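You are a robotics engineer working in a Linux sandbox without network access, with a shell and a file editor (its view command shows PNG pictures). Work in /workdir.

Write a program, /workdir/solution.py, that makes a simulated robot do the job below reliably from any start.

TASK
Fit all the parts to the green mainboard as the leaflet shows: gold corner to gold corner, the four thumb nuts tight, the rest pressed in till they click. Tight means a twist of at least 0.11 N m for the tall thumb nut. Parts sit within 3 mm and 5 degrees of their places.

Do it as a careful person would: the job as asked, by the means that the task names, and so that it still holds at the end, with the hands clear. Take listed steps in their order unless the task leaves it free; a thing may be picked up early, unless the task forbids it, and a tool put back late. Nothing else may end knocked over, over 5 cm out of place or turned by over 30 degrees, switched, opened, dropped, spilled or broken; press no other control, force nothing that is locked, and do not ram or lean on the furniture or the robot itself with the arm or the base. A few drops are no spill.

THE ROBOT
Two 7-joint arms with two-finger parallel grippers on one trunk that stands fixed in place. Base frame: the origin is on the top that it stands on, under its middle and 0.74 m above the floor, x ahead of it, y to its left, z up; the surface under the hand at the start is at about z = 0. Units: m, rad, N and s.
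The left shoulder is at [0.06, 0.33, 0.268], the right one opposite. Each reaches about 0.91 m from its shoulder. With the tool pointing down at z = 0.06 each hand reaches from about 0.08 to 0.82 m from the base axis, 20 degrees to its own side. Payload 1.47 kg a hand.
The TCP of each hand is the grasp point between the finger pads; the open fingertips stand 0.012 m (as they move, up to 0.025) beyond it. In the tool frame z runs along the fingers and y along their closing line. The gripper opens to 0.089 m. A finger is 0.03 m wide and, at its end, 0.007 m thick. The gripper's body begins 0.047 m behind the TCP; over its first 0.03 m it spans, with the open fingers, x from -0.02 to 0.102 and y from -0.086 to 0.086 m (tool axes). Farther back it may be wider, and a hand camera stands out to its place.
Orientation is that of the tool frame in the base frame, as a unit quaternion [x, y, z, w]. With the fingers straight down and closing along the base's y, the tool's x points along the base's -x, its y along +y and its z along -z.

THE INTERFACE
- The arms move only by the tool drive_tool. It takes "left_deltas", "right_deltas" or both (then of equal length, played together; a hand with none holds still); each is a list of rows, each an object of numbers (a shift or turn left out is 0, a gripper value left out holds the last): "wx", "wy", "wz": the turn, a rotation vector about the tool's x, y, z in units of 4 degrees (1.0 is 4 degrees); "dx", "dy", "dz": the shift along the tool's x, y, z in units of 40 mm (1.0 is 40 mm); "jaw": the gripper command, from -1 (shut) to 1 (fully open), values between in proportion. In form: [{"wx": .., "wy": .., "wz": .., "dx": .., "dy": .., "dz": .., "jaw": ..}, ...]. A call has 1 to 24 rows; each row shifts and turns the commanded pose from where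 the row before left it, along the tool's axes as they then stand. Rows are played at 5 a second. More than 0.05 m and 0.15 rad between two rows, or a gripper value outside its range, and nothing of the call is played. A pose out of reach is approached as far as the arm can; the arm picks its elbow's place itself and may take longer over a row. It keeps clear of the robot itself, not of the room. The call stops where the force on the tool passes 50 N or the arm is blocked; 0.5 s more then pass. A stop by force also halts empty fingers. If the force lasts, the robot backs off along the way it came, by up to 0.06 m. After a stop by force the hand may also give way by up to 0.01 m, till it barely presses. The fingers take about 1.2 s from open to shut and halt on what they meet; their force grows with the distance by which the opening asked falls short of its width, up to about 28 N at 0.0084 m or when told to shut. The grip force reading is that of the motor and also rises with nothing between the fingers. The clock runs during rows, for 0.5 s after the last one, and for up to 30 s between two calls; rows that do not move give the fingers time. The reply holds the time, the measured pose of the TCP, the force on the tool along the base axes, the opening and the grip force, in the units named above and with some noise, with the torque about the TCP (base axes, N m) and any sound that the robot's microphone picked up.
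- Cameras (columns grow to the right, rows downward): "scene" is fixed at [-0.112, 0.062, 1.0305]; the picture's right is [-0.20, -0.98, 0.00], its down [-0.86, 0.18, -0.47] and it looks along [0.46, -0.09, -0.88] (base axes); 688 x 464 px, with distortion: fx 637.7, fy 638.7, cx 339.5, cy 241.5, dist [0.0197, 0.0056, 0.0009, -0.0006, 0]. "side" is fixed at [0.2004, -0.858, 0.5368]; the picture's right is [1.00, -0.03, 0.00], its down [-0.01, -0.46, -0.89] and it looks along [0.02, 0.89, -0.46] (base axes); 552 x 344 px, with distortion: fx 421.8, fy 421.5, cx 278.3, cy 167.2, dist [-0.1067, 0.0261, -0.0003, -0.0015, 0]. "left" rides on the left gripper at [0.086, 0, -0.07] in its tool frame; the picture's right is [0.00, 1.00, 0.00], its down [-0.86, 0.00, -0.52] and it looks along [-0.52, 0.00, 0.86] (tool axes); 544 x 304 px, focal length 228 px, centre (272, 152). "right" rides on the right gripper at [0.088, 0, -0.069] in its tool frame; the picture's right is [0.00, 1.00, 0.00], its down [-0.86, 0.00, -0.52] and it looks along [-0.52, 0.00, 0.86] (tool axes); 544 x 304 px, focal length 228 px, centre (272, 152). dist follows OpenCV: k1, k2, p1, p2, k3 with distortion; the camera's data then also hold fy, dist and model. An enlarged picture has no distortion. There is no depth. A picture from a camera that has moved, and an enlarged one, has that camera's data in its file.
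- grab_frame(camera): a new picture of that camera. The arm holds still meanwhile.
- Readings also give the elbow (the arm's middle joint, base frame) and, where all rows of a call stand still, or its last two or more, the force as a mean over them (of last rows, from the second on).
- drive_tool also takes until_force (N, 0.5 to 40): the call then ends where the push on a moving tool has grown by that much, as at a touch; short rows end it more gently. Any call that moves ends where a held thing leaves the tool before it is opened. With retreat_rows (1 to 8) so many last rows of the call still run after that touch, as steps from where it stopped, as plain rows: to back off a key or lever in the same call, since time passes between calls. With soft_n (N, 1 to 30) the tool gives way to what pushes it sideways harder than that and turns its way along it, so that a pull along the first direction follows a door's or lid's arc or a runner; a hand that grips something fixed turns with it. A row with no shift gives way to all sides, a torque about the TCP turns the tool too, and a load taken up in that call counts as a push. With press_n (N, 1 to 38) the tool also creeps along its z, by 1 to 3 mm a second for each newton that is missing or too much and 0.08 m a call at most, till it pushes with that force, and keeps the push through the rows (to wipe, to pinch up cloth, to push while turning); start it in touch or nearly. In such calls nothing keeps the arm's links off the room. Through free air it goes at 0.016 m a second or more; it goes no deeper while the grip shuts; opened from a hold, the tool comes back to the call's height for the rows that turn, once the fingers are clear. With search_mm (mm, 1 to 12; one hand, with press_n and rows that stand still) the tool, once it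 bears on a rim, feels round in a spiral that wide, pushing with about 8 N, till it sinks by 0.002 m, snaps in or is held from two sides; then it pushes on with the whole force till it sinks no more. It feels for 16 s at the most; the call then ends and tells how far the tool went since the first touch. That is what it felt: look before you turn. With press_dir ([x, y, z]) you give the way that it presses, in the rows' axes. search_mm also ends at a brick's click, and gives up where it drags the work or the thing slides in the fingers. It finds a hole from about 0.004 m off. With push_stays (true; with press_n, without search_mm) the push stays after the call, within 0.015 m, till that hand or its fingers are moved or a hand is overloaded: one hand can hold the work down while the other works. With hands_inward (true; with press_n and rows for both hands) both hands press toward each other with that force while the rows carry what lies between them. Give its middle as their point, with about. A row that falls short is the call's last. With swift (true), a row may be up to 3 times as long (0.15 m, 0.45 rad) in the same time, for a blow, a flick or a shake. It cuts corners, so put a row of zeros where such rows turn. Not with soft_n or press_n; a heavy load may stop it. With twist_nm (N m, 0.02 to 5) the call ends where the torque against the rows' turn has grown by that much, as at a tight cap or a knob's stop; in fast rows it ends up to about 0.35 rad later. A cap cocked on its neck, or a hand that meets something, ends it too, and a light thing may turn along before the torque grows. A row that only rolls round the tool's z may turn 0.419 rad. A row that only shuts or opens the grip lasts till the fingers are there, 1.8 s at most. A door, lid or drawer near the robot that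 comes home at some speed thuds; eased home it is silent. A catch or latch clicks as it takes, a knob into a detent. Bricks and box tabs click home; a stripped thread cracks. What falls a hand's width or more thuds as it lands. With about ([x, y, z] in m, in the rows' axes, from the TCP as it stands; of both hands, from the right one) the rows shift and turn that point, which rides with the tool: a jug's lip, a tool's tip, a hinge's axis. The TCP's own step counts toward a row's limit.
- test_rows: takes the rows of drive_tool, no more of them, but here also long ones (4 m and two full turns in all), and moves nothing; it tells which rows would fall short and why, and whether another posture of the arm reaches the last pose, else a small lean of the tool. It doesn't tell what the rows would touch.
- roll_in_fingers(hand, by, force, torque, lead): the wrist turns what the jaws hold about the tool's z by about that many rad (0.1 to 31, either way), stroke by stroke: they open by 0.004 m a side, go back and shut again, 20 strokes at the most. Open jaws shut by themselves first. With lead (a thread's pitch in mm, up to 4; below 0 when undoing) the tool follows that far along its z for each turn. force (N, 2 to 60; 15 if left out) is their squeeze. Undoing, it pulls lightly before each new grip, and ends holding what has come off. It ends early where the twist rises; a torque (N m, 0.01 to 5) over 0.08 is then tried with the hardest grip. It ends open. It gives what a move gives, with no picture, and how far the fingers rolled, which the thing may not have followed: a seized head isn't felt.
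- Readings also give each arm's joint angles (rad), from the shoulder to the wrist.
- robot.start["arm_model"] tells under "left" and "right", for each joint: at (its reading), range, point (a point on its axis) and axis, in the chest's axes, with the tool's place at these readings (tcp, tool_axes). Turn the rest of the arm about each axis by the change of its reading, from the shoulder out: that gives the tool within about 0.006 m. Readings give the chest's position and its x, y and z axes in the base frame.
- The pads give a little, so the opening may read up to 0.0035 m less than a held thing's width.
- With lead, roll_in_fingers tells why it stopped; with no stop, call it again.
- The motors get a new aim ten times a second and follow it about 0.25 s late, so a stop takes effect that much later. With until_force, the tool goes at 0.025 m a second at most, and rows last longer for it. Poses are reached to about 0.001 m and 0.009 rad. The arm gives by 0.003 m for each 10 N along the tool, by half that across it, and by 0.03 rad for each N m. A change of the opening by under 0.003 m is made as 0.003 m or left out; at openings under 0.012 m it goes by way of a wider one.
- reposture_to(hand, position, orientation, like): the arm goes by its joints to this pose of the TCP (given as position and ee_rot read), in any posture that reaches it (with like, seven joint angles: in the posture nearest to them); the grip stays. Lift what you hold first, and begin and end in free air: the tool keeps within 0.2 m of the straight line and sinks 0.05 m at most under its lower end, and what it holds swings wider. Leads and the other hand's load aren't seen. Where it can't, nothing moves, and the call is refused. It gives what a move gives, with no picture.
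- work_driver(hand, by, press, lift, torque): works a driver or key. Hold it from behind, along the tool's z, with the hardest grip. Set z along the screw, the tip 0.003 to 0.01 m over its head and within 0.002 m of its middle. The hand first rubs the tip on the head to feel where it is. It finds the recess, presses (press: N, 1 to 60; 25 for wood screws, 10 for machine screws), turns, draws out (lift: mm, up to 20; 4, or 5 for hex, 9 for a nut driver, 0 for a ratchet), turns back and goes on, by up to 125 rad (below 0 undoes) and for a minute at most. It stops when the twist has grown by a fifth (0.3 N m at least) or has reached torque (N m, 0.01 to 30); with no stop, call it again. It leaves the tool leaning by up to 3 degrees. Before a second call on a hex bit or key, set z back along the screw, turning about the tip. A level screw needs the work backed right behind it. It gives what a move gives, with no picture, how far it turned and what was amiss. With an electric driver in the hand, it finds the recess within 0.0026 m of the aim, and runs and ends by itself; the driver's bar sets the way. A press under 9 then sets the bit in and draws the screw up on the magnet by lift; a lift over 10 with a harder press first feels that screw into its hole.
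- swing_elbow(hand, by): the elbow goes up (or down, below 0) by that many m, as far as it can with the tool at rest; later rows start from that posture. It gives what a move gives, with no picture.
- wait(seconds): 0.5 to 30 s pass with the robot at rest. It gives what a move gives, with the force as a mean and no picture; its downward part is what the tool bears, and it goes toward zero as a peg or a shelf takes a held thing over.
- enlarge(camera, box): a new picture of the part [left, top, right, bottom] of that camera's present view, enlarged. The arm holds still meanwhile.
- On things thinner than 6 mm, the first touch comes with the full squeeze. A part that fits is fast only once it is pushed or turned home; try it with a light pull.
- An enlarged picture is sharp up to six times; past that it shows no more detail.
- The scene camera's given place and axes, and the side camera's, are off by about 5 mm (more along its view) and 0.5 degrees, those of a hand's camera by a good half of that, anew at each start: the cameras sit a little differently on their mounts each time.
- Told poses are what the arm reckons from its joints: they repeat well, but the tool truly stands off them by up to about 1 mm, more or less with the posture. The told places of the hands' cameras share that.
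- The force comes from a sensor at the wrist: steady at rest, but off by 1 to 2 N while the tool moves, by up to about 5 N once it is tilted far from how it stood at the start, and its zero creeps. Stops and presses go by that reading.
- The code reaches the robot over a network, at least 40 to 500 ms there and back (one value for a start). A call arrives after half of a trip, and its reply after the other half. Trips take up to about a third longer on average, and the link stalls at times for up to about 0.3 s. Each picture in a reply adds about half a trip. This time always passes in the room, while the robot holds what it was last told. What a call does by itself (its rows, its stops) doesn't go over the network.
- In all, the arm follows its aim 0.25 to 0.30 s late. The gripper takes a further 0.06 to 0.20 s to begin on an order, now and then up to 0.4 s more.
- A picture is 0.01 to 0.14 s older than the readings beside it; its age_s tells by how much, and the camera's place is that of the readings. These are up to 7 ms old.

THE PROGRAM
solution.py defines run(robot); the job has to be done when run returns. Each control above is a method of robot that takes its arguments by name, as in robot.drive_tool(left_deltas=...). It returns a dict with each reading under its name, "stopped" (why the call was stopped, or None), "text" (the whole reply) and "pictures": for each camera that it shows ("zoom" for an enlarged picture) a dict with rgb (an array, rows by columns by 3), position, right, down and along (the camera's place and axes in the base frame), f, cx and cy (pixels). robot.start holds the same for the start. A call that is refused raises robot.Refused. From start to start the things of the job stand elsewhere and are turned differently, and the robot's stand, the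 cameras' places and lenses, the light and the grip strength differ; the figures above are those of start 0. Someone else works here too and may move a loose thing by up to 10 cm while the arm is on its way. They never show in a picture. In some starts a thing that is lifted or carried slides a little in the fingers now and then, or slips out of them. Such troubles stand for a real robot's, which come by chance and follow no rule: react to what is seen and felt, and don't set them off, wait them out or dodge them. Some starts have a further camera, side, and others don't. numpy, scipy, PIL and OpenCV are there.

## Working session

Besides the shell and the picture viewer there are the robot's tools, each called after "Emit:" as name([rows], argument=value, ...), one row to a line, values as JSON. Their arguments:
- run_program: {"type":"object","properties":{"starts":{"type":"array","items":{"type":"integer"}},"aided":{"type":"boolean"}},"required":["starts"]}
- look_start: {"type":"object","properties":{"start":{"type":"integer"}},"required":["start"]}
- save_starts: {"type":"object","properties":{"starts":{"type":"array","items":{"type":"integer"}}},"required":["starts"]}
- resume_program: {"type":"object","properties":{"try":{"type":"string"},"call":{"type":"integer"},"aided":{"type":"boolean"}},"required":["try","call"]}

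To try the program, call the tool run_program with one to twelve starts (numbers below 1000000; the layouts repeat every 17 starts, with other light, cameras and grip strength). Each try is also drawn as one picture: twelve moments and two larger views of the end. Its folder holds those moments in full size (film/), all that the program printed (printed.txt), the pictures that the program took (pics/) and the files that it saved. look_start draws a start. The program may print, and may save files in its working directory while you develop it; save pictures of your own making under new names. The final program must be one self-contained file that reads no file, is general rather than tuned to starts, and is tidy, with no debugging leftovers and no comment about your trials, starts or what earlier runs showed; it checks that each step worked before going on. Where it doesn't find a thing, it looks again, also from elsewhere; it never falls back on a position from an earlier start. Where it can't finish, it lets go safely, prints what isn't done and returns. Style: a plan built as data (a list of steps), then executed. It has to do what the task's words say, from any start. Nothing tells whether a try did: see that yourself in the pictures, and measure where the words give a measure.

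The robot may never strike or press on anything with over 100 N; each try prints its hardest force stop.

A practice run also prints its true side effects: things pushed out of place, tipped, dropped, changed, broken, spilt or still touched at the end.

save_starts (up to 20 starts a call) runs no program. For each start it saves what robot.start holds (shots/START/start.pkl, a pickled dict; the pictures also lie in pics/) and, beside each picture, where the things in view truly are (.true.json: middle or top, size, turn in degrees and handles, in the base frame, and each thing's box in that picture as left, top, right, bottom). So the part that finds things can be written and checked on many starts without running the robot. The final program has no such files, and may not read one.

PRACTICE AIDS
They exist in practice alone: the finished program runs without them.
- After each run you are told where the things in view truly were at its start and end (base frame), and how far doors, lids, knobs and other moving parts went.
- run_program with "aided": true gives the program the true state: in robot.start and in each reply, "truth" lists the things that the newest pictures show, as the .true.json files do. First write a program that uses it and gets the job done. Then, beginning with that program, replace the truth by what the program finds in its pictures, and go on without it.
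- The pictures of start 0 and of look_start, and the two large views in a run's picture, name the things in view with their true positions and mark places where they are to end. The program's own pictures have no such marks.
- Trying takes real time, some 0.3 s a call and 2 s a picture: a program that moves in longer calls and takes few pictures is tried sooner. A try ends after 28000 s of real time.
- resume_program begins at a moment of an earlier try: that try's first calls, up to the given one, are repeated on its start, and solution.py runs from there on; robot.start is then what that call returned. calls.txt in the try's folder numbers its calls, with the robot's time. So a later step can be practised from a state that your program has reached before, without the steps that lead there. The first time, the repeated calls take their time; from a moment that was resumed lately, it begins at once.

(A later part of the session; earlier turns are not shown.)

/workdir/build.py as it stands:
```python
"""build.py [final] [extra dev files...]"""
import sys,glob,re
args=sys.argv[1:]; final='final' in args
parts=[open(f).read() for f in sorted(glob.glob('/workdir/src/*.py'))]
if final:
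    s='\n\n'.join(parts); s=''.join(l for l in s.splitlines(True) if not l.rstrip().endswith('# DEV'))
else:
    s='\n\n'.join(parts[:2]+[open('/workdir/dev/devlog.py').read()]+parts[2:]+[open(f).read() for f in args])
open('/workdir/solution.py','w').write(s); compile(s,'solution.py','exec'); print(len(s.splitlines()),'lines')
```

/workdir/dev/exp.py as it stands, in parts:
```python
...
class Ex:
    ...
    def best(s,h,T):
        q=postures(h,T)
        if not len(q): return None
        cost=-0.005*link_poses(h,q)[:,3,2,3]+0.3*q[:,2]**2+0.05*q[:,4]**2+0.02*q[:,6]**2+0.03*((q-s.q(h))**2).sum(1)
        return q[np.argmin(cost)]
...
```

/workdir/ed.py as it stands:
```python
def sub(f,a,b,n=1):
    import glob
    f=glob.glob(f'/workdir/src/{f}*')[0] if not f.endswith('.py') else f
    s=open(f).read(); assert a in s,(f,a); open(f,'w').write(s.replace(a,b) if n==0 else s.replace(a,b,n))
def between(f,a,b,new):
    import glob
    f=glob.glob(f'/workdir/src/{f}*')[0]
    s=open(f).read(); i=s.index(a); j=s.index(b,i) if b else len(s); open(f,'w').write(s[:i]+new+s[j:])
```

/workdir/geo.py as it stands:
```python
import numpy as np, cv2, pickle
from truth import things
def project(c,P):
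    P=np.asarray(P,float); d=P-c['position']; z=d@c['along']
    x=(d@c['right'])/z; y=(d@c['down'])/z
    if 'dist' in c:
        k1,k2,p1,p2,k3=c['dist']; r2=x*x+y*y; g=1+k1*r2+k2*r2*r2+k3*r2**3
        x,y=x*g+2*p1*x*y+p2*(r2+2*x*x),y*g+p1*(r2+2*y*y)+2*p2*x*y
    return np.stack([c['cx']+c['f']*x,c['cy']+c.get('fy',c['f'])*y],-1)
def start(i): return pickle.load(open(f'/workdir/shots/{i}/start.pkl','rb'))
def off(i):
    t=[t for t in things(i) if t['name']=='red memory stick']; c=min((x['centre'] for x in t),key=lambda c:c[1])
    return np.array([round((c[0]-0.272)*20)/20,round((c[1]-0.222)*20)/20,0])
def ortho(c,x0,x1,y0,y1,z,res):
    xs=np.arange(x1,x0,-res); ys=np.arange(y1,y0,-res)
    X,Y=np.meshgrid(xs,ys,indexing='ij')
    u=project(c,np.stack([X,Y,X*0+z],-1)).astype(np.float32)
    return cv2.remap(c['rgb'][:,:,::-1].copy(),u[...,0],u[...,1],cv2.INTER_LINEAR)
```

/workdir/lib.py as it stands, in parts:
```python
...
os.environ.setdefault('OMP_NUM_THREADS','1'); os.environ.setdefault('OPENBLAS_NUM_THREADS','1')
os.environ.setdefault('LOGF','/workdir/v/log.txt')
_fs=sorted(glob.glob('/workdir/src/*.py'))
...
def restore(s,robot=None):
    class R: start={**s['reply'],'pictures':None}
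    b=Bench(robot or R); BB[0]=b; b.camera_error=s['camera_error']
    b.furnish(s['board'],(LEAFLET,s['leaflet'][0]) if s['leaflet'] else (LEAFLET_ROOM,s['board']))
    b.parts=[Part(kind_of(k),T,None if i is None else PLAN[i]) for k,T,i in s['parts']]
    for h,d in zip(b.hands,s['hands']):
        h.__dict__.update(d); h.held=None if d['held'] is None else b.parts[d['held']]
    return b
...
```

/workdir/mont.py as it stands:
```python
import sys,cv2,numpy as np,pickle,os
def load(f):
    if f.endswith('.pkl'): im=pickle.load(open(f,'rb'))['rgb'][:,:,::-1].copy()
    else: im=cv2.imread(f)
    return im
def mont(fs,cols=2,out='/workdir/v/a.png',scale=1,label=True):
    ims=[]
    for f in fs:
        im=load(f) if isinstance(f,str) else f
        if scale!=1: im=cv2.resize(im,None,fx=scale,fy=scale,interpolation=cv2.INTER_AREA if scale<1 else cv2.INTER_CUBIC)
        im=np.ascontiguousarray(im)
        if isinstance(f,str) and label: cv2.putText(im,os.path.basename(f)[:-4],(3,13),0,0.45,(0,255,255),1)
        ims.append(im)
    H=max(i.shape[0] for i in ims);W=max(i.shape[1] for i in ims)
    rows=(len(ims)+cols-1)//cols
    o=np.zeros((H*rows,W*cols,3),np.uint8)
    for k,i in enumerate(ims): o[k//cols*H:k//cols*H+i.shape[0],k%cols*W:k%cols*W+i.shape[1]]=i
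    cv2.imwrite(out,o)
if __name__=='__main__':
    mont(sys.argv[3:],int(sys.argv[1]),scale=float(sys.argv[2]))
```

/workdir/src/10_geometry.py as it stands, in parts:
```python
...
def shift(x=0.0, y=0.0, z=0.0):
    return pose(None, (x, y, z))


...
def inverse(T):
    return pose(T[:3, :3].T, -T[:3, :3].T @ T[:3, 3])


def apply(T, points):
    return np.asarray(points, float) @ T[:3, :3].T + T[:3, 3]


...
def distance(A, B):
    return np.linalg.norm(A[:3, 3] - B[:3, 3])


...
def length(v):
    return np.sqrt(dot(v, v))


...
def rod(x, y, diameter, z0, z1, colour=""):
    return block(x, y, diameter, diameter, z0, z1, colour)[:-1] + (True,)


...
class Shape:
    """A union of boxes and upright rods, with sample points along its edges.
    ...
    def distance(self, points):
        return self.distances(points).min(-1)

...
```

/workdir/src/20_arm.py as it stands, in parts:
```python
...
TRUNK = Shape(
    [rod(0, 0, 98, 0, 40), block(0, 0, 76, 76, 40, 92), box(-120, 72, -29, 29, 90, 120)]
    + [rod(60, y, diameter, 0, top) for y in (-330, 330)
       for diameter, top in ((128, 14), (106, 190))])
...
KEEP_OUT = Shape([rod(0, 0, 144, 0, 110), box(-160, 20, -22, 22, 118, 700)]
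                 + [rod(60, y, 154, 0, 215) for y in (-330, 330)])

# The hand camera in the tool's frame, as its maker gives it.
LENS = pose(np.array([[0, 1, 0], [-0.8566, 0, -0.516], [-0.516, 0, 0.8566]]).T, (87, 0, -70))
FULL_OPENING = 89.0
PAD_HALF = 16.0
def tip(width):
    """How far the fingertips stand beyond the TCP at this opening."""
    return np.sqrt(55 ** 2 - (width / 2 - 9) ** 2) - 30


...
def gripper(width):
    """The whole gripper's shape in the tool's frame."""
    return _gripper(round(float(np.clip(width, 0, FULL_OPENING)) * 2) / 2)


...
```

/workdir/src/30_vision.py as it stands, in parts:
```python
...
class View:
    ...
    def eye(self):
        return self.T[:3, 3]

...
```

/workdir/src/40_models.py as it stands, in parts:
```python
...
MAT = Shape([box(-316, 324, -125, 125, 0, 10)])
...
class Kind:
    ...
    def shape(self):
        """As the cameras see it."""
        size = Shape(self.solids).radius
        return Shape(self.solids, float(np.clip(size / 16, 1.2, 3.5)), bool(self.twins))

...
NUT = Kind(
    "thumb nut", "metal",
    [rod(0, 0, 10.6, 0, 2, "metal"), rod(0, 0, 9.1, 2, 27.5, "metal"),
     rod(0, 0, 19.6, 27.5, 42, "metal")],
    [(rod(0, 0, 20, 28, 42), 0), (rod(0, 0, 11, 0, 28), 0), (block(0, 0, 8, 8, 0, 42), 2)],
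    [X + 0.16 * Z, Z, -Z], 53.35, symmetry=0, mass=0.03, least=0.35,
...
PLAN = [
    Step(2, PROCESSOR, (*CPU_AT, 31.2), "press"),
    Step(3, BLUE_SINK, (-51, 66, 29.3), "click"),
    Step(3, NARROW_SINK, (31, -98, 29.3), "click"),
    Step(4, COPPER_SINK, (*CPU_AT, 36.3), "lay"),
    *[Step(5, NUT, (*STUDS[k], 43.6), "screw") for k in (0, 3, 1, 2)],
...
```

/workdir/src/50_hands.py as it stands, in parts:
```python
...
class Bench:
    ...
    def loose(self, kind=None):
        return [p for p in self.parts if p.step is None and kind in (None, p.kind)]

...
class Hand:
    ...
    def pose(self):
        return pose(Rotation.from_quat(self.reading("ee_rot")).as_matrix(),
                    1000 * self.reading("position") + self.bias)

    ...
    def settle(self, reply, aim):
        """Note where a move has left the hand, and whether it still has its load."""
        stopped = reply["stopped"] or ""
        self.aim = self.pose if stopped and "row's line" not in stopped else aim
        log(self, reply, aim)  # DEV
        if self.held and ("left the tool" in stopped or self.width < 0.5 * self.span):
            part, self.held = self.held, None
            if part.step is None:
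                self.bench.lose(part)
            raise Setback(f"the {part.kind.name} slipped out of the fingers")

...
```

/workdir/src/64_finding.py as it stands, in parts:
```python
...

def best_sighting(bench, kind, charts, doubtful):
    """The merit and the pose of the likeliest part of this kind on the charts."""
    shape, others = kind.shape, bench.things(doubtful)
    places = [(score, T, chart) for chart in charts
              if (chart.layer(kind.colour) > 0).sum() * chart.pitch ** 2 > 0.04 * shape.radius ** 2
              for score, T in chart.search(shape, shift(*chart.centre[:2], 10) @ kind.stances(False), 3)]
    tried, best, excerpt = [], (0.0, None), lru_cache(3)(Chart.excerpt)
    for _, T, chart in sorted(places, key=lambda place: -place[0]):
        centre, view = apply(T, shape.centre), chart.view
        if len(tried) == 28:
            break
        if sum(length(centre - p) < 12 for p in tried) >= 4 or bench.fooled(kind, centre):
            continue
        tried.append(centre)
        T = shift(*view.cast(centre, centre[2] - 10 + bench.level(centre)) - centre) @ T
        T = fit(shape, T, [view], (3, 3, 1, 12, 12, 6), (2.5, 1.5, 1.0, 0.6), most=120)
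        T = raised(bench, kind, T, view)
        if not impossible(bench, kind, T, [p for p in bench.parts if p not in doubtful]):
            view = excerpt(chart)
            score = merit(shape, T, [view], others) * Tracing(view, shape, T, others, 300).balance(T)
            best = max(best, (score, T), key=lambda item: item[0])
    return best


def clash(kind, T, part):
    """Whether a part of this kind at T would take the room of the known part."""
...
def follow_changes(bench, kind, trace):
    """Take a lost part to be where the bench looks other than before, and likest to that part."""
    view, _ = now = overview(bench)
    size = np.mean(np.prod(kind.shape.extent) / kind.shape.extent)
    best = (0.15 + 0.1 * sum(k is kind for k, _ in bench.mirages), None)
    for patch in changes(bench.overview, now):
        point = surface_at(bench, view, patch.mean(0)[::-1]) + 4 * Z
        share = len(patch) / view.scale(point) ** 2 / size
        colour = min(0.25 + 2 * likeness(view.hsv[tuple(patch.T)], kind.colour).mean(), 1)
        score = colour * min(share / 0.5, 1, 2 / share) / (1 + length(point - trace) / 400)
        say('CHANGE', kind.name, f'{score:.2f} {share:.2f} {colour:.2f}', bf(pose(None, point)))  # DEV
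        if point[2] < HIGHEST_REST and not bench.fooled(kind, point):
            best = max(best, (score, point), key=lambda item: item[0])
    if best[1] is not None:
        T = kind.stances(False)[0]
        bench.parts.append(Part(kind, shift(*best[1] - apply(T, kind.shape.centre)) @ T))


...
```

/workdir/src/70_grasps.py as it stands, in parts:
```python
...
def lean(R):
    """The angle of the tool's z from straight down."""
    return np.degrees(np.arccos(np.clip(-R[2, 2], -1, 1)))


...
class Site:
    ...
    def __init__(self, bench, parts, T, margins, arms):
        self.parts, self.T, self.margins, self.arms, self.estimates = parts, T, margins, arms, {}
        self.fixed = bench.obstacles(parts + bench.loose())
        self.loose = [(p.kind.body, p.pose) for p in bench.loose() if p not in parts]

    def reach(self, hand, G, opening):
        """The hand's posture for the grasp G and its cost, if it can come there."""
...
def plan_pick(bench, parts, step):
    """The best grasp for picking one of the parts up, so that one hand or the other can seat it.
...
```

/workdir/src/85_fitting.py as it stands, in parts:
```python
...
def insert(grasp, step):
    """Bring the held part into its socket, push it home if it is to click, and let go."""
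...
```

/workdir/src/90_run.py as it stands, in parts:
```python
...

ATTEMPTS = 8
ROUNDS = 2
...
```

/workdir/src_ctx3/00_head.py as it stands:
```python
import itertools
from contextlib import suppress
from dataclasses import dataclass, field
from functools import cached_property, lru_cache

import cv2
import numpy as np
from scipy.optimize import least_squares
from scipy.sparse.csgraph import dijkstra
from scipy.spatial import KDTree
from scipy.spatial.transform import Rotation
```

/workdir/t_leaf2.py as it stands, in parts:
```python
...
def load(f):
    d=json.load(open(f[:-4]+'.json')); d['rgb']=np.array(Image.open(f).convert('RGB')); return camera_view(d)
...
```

```bash
cd /workdir; cat > /tmp/e1.py <<'E'
import sys; sys.path.insert(0,'/workdir')
from ed import *
sub('20','''                 + [rod(60, y, 154, 0, 215) for y in (-330, 330)])
''','''                 + [rod(60, y, 154, 0, 215) for y in (-330, 330)])

# Into this room round the columns' flanges it lets the fingertips only a little way.
FLANGE_ROOM = Shape([rod(60, y, 168, 0, 20) for y in (-330, 330)])
''')
sub('70','''        self.loose = [(p.kind.body, p.pose) for p in bench.loose() if p not in parts]
''','''        self.loose = [(p.kind.body, p.pose) for p in bench.loose() if p not in parts]
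        self.loose.append((FLANGE_ROOM, np.eye(4)))
''')
sub('50','''        self.aim = self.pose if stopped and "row's line" not in stopped else aim
''','''        short = (stopped and "row's line" not in stopped) or "out of reach" in reply["text"]
        self.aim = self.pose if short else aim
''')
sub('64','''def best_sighting(bench, kind, charts, doubtful):''','''def odds(bench, point):
    """How likely a loose part is at this point: less so far from the mat, not at all on the robot."""
    away = MAT.distance(apply(inverse(bench.board), point) * [1, 1, 0] + 5 * Z)
    return np.interp(away, (70, 150), (1, 0.8)) * (TRUNK.distance(point) > 4)


def best_sighting(bench, kind, charts, doubtful):''')
sub('64','''            best = max(best, (score, T), key=lambda item: item[0])
    return best


def clash''','''            best = max(best, (score * odds(bench, apply(T, shape.centre)), T), key=lambda item: item[0])
    return best


def clash''')
sub('64','''            best = max(best, (score, point), key=lambda item: item[0])
    if best[1]''','''            best = max(best, (score * odds(bench, point) ** 3, point), key=lambda item: item[0])
    if best[1]''')
sub('90','ATTEMPTS = 8','ATTEMPTS = 10')
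E
python /tmp/e1.py; diff -r src src_bak_028 | grep -c '^[<>]'; cat > t_fl.py <<'E'
exec(open('lib.py').read())
d='runs/028_start110'
s=pickle.load(open(sorted(glob.glob(d+'/078_*.pkl'))[0],'rb'))['state']
for dr in (-6,-3,0,2,4,6,8):
    for misses in (0,2):
        b=restore(s); part=b.loose(NUT)[0]; part.misses=misses; b.rng=np.random.default_rng(misses); part.pose=shift(-.89*dr,-.46*dr)@part.pose
        t=time.process_time(); g=plan_pick(b,[part],PLAN[7])
        if g is None: print(dr,misses,'None',f'{time.process_time()-t:.0f}s'); continue
        T=part.pose@g.G; P=apply(T,gripper(g.openings[0]).wire); r=length(P[:,:2]-[60,-330])
        fl=np.hypot(np.maximum(r-64,0),np.maximum(P[:,2]-14,0)); col=np.hypot(np.maximum(r-53,0),np.maximum(P[:,2]-190,0))
        print(dr,misses,g.hand.side,f'c{g.cost:.1f}',[type(x).__name__ for x in g.sites],f'tilt {lean(T):.0f}/{lean(g.G):.0f}',g.span,g.openings,apply(g.G,[0,0,tip(g.span)]),f'flange {fl.min():.1f} col {col.min():.1f} {time.process_time()-t:.0f}s')
E
python t_fl.py; grep 'PIN thumb' runs/021_start59/log.txt | tail -3 | cut -c1-200; python - <<'E'
exec(open('/workdir/lib.py').read())
for d in ('021_start59','024_start93','028_start110'):
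    s=pickle.load(open(f'runs/{d}/state_7.pk','rb'))[0]; b=restore(s)
    print(d,[length(apply(p.pose,[[0,0,0],[0,0,42]])[:,:2]-[60,-330]).round() for p in b.loose(NUT)], b.board[:3,3].round(1))
E
```

```text
19
-6 0 right c8.1 ['Site', 'Sharing'] tilt 54/135 11.0 [18.0, 21.0] [ 7.7 -0.  14. ] flange 22.5 col 29.7 4s
-6 2 right c8.9 ['Site', 'Sharing'] tilt 54/135 11.0 [18.0, 21.0] [ 7.7 -0.  14. ] flange 22.5 col 29.7 2s
-3 0 right c9.3 ['Site', 'Sharing'] tilt 55/135 11.0 [18.0, 21.0] [ 8.5  -2.28 16.8 ] flange 23.2 col 30.4 5s
-3 2 right c10.2 ['Site', 'Sharing'] tilt 55/135 11.0 [18.0, 21.0] [ 8.5  -2.28 16.8 ] flange 23.2 col 30.4 5s
0 0 right c10.6 ['Site', 'Sharing'] tilt 55/135 11.0 [18.0, 21.0] [ 8.5  -2.28 14.  ] flange 21.8 col 28.8 4s
0 2 right c11.4 ['Site', 'Sharing'] tilt 55/135 11.0 [18.0, 21.0] [ 8.5  -2.28 14.  ] flange 21.8 col 28.8 2s
2 0 right c13.8 ['Site', 'Sharing'] tilt 55/135 11.0 [15.0, 21.0] [ 8.5  -2.28 14.  ] flange 20.9 col 28.0 3s
2 2 right c14.6 ['Site', 'Sharing'] tilt 55/135 11.0 [15.0, 21.0] [ 8.5  -2.28 14.  ] flange 20.9 col 28.0 3s
4 0 right c17.7 ['Site', 'Sharing'] tilt 55/135 11.0 [15.0, 21.0] [ 8.5  -2.28 14.  ] flange 19.0 col 26.0 2s
4 2 right c18.6 ['Site', 'Sharing'] tilt 55/135 11.0 [15.0, 21.0] [ 8.5  -2.28 14.  ] flange 19.0 col 26.0 2s
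6 0 None 1s
6 2 None 1s
8 0 None 1s
8 2 None 1s
[1484|149] PIN thumb nut [0.52 0.51 0.49 0.49 0.4  0.26] -> 0.52 [ 286.8 -173.1    7.4] r[-104.1   26.9 -123.7]
[1525|155] PIN thumb nut [0.43 0.41 0.4  0.37 0.24 0.24] -> 0.44 [ 286.7 -172.8    7.5] r[-107.4   22.2 -127.6]
[1560|160] PIN thumb nut [0.53 0.53 0.53 0.51 0.42 0.29] -> 0.53 [ 286.9 -173.2    7.5] r[-108.5   20.4 -128.4]
021_start59 [array([102.,  85.])] [318.7   8.6   0. ]Traceback (most recent call last):
  File "<stdin>", line 3, in <module>
FileNotFoundError: [Errno 2] No such file or directory: 'runs/024_start93/state_7.pk'
```

```bash
cd /workdir; python build.py final; python t_unused.py; awk 'length>110{print FILENAME": "FNR": "length}' solution.py; grep -n -e DEV -e 'say(' -e 'open(' -e pickle -e 'truth' solution.py; (time timeout 500 python t_dry2.py runs/014_start37) 2>&1 | tail -25 | cut -c1-160; diff final_026.py solution.py | grep -c '^[<>]'
```

```text
2929 lines
unused ['_', '__init__', 'run']
undefined []
reach {'G', 'opening', 'hand'}
arm {'hand'}
 3 5 thumb  ok cpu22 sim302 PICK left c6.1 [Site, Sharing] tilt 51/150 11.0 [23.0, 21.0] [ 6.38 -1.71 22.4 ] | TAKE c0.8 tilt 0 20.0 [-3.86  1.04 29.4 ] | MEET 
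 3 6 thumb  ok cpu33 sim294 PICK left c9.0 [Site, Sharing] tilt 46/135 11.0 [18.0, 21.0] [ 3.85 -6.67 25.2 ] | TAKE c1.0 tilt 0 20.0 [-5.    8.66 29.4 ] | MEET 
 3 7 thumb  ok cpu29 sim333 PICK right c15.8 [Site] tilt 24/61 22.47371568612474 [29.47371568612474] [ 4.54 -1.5  22.68] | SETBACK the thumb nut had to be moved
 3 14 beeper ok cpu17 sim150 VIEW right 5.0 1 | PICK left c21.2 [Site] tilt 18/90 18.769036974007278 [30.769036974007278] [ 2.9  -2.43 30.64] | SETBACK the beep
3 sim 2068 calls 788

real	2m37.347s
user	2m33.383s
sys	0m1.283s
66
```

```bash
cd /workdir; cat src/00_head.py; cat src/85_fitting.py
```

```text
import heapq
import itertools
import re
from contextlib import suppress
from copy import copy
from dataclasses import dataclass, replace
from functools import cached_property, lru_cache, partial
from types import SimpleNamespace

import cv2
import numpy as np
from scipy.optimize import least_squares
from scipy.sparse.csgraph import dijkstra
from scipy.spatial import KDTree
from scipy.spatial.transform import Rotation
# ---------------------------------------------------------------------------
# Putting parts into their sockets, and fastening them
# ---------------------------------------------------------------------------

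TIGHT = 0.18
THREAD_PITCH = 0.8


def socket_depth(step):
    return step.kind.mouth - step.seat[2]


def nearest_seat(bench, part, step):
    return min(seats(bench, step), key=lambda T: angle_between(T, part.pose))


def misfit(bench, part, step):
    """How far the part is from its place: sideways, upward, and in degrees."""
    seat = nearest_seat(bench, part, step)
    offset = part.pose[:3, 3] - seat[:3, 3]
    angle = angle_between(seat, part.pose) if step.kind.symmetry else lean(-part.pose)
    return length(offset[:2]), offset[2], angle


def in_socket(bench, part, step):
    aside, high, angle = misfit(bench, part, step)
    return aside < 3 and -3 < high < max(socket_depth(step) - 1.5, 3.0) and angle < 12


def board_views(bench, part):
    """Both hands' pictures of the part, squared up with the board round it."""
    views, pivot = both_views(bench, part), shift(*part.pose[:2, 3], PCB_TOP)
    for view in views:
        T = fit(BOARD, bench.board, [view], (0.8, 0.8, 0.6, 0.15, 0.15, 0.15), (1.5, 1.0, 0.6, 0.4),
                [(p.kind.body, p.pose) for p in bench.parts], pivot, 2000)
        say('ANCHOR', apply(bench.board @ inverse(T), pivot[:3, 3]) - pivot[:3, 3], f'{angle_between(T, bench.board):.2f}')  # DEV
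        view.T = bench.board @ inverse(T) @ view.T
    return views


def watch(hand, part, seat, joints):
    """Have the other hand's camera watch the part from the side as it goes down to the seat."""
    body = part.kind.body
    points = shuffled(body.wire[body.wire[:, 2] < body.low[2] + 16])[:20]
    target = np.vstack([apply(part.pose, points), apply(shift(z=8) @ seat, points)])
    find_view(hand.other, target, frame_size(part.kind), [hand.pose @ LENS], 55, [part], 260.0,
              hand.balls_at(hand.joints, joints))


def push(hand, part, forces, floor):
    """Push the part down ever harder, with the hand at the floor at most, till it clicks.

    A loaded arm gives way outward from its base, so the push leans toward the base.
    """
    inward = unit((SHOULDER[hand.side] - hand.pose[:3, 3]) * [1, 1, 0])
    for force in forces:
        if not part.fast:
            way = 0.25 * force * inward - (max(hand.pose[2, 3] - floor, 0) + 0.7 * force + 3) * Z
            hand.slide(shift(*way) @ hand.aim, step=0.8, until_force=force)
            if distance(hand.aim, hand.pose) > 2:
                hand.slide(hand.pose, step=4.0)


def line_up(hand, point):
    """Nudge the hand sideways till its part is right over the point."""
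    for _ in range(4):
        miss = (point - hand.held.pose[:3, 3])[:2]
        if length(miss) > 0.35:
            hand.advance(shift(*0.7 * miss) @ hand.aim, step=1.0)


def insert(grasp, step):
    """Bring the held part into its socket, push it home if it is to click, and let go."""
    hand, site, depth = grasp.hand, grasp.sites[0], socket_depth(step)
    bench, part, seat = hand.bench, hand.held, site.T

    def over(height):
        return shift(z=height) @ seat @ inverse(hand.hold)

    hand.enter(over(depth + 15), grasp.joints[0], Z)
    watch(hand, part, seat, grasp.joints[0])
    inspect(hand, both_views(bench, part), True)
    opening = site.exact(inverse(hand.hold), hand.span)[1] or opening_for(hand.span, 2.5)
    hand.adjust(over(part.pose[2, 3] - seat[2, 3]))
    part.step, part.fast, part.astray = step, False, False
    for attempt in range(5):
        hand.adjust(over(depth + 4))
        inspect(hand, board_views(bench, part), attempt > 0)
        hand.adjust(over(depth + 2), step=1.0)
        spiral = rotation(Z, 137 * attempt + 60 * hand.setbacks) @ X * 0.5 * np.sqrt(attempt)
        line_up(hand, seat[:3, 3] + spiral)
        hand.advance(shift(z=-depth - 8) @ hand.aim, step=0.8, until_force=6.0)
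        say('DOWN', np.array(misfit(bench, part, step)), bf(part.pose), depth)  # DEV
        aside, high, _ = misfit(bench, part, step)
        if step.fastening == "click":
            if aside < 2.2 and high < depth + 3.6:
                push(hand, part, (15, 22, 29)[:2 + (attempt > 2)], over(0)[2, 3])
            say('PUSHED', part.fast, np.array(misfit(bench, part, step)))  # DEV
            if part.fast:
                break
            inspect(hand, board_views(bench, part), True)
            aside, high, _ = misfit(bench, part, step)
        if aside < 3 and high < max(depth - 2.2, 2.8):
            break
        hand.slide(shift(z=max(depth + 4 - high, 3)) @ hand.aim, step=2.0)
    else:
        hand.withdraw(20, Z)
        raise Setback(f"the {part.kind.name} does not go in")
    hand.let_go(opening)


def deliver(bench, step):
    """Take the part that a hand holds to its socket, by way of the other hand if need be."""
    for _ in range(2):
        hand = next(h for h in bench.hands if h.held)
        if step.kind is BEEPER and plan_seating(hand, step):
            show_plug(hand)
        grasp = plan_seating(hand, step)
        if grasp:
            return insert(grasp, step)
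        grasp = plan_taking(hand, step)
        if grasp is None:
            break
        say('TAKE', f'c{grasp.cost:.1f} tilt {lean(grasp.G):.0f}', grasp.span, apply(grasp.G, [0, 0, tip(grasp.span)]))  # DEV
        hand_over(hand, step, grasp)
    put_down(next(h for h in bench.hands if h.held))
    raise Setback(f"the {step.kind.name} has been put down, to be taken anew")


def come_over(bench, part, span, depth):
    """Bring a hand over the seated part, upright; the hand, and its pose with the tips so deep."""
    body, seat = part.kind.body, nearest_seat(bench, part, part.step)
    top = max(s[5] for s in body.solids if s[0] < 0 < s[1] and s[2] < 0 < s[3])
    site = Site(bench, [part], shift(z=misfit(bench, part, part.step)[1]) @ seat, (5.0,), {})
    long_way = np.eye(3)[body.extent[:2].argmax()]
    options = []
    for yaw, hand in itertools.product(range(0, 360, 30), bench.hands):
        R = rotation(Z, yaw) @ rotation(X, 180)
        a = Approach(R, span, span, np.array([[0, 0, top - depth + tip(span)]]), np.zeros(1), np.zeros(1))
        options.append(grasping(hand, a, a.costs + (span == 0) * (1 - abs(R[:, 1] @ long_way)), [site]))
    grasp = choose(options)
    if grasp is None:
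        raise Setback(f"no hand can get at the seated {part.kind.name}")
    hand, T = grasp.hand, site.T @ grasp.G
    hand.set_opening(span and grasp.openings[0])
    hand.enter(shift(z=depth + 15) @ T, grasp.joints[0], Z)
    return hand, T


def press_home(bench, part):
    """Press on the part with the shut fingers till it clicks."""
    hand, T = come_over(bench, part, 0.0, 0.0)
    hand.advance(shift(z=4) @ T)
    hand.advance(shift(z=-8) @ T, step=0.8, until_force=5.0)
    push(hand, part, (15, 24, 34), T[2, 3] - max(misfit(bench, part, part.step)[1], 0))
    say('PRESSED', part.fast, (inverse(T) @ hand.pose)[:3, 3])  # DEV
    hand.withdraw(STANDOFF, Z)
    return hand


def screw_down(bench, part):
    """Turn the nut till it is tight."""
    hand, T = come_over(bench, part, 20.0, 11.0)
    stops = []
    for _ in range(6 * hand.advance(T)):
        reply = bench.call("roll_in_fingers", hand=hand.side, by=25.0, torque=TIGHT, lead=THREAD_PITCH)
        hand.settle(reply, hand.pose)
        stops.append("torque asked" in (reply["stopped"] or ""))
        if stops[-2:] == [True, True] or reply["stopped"] and not stops[-1]:
            break
    part.fast |= stops[-2:] == [True, True]
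    hand.withdraw(STANDOFF, Z)
    return hand


def close_in(bench, part):
    """Bring both hands' cameras to a part at its socket."""
    hand = nearer_hand(bench, part.centre)
    hand.other.stand_by()
    target = apply(part.pose, shuffled(part.kind.body.wire)[:30])
    find_view(hand, target, frame_size(part.kind), but=[part])
    watch(hand, part, part.pose, hand.joints)


def check(bench, part):
    """See that the part is in its socket; tell whether it is right down in its place."""
    shape, others, views = part.kind.shape, bench.things([part]), board_views(bench, part)
    seat = nearest_seat(bench, part, part.step)
    clear = partial(clarity, shape, views=views, others=others)
    part.pose = max((fit(shape, T, views, (1, 1, 1.5, 2, 2, 2), (1.5, 1.0, 0.6, 0.4), others)
                     for T in (seat, part.pose)), key=clear)
    if clear(part.pose) < SURE:
        part.pose = polish(shape, part.pose, views, others, bench.rng)[1]
    if not part.fast:
        part.pose = marked_way(part.kind, part.pose, views, others)
    aside, high, angle = misfit(bench, part, part.step)
    say('CHECK', part.kind.name, f'{clear(part.pose):.2f}', bf(part.pose), np.array([aside, high, angle]), part.fast, NN[0])  # DEV
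    if clear(part.pose) > PLAUSIBLE and in_socket(bench, part, part.step):
        return aside < 2.2 and high < 1.5 and angle < 4
    if part.fast:
        part.pose = seat
        return False
    part.step = None
    raise Setback(f"the {part.kind.name} does not sit in its place")


def fasten(bench, part):
    """Make sure that the part is in its place, and fast; if it will not go home, it is astray."""
    fastening = part.step.fastening
    for tries_left in (2, 1, 0):
        down = check(bench, part)
        part.fast |= down and fastening == "lay"
        if part.fast and (down or fastening != "screw" or not tries_left):
            return
        if tries_left:
            hand = (screw_down if fastening == "screw" else press_home)(bench, part)
            watch(hand, part, part.pose, hand.joints)
    part.step, part.astray = None, True
    raise Setback(f"the {part.kind.name} does not go home")
```

```bash
cd /workdir; cp solution.py final_029.py; cp -r src src_bak_029
```

```text
(no output)
```

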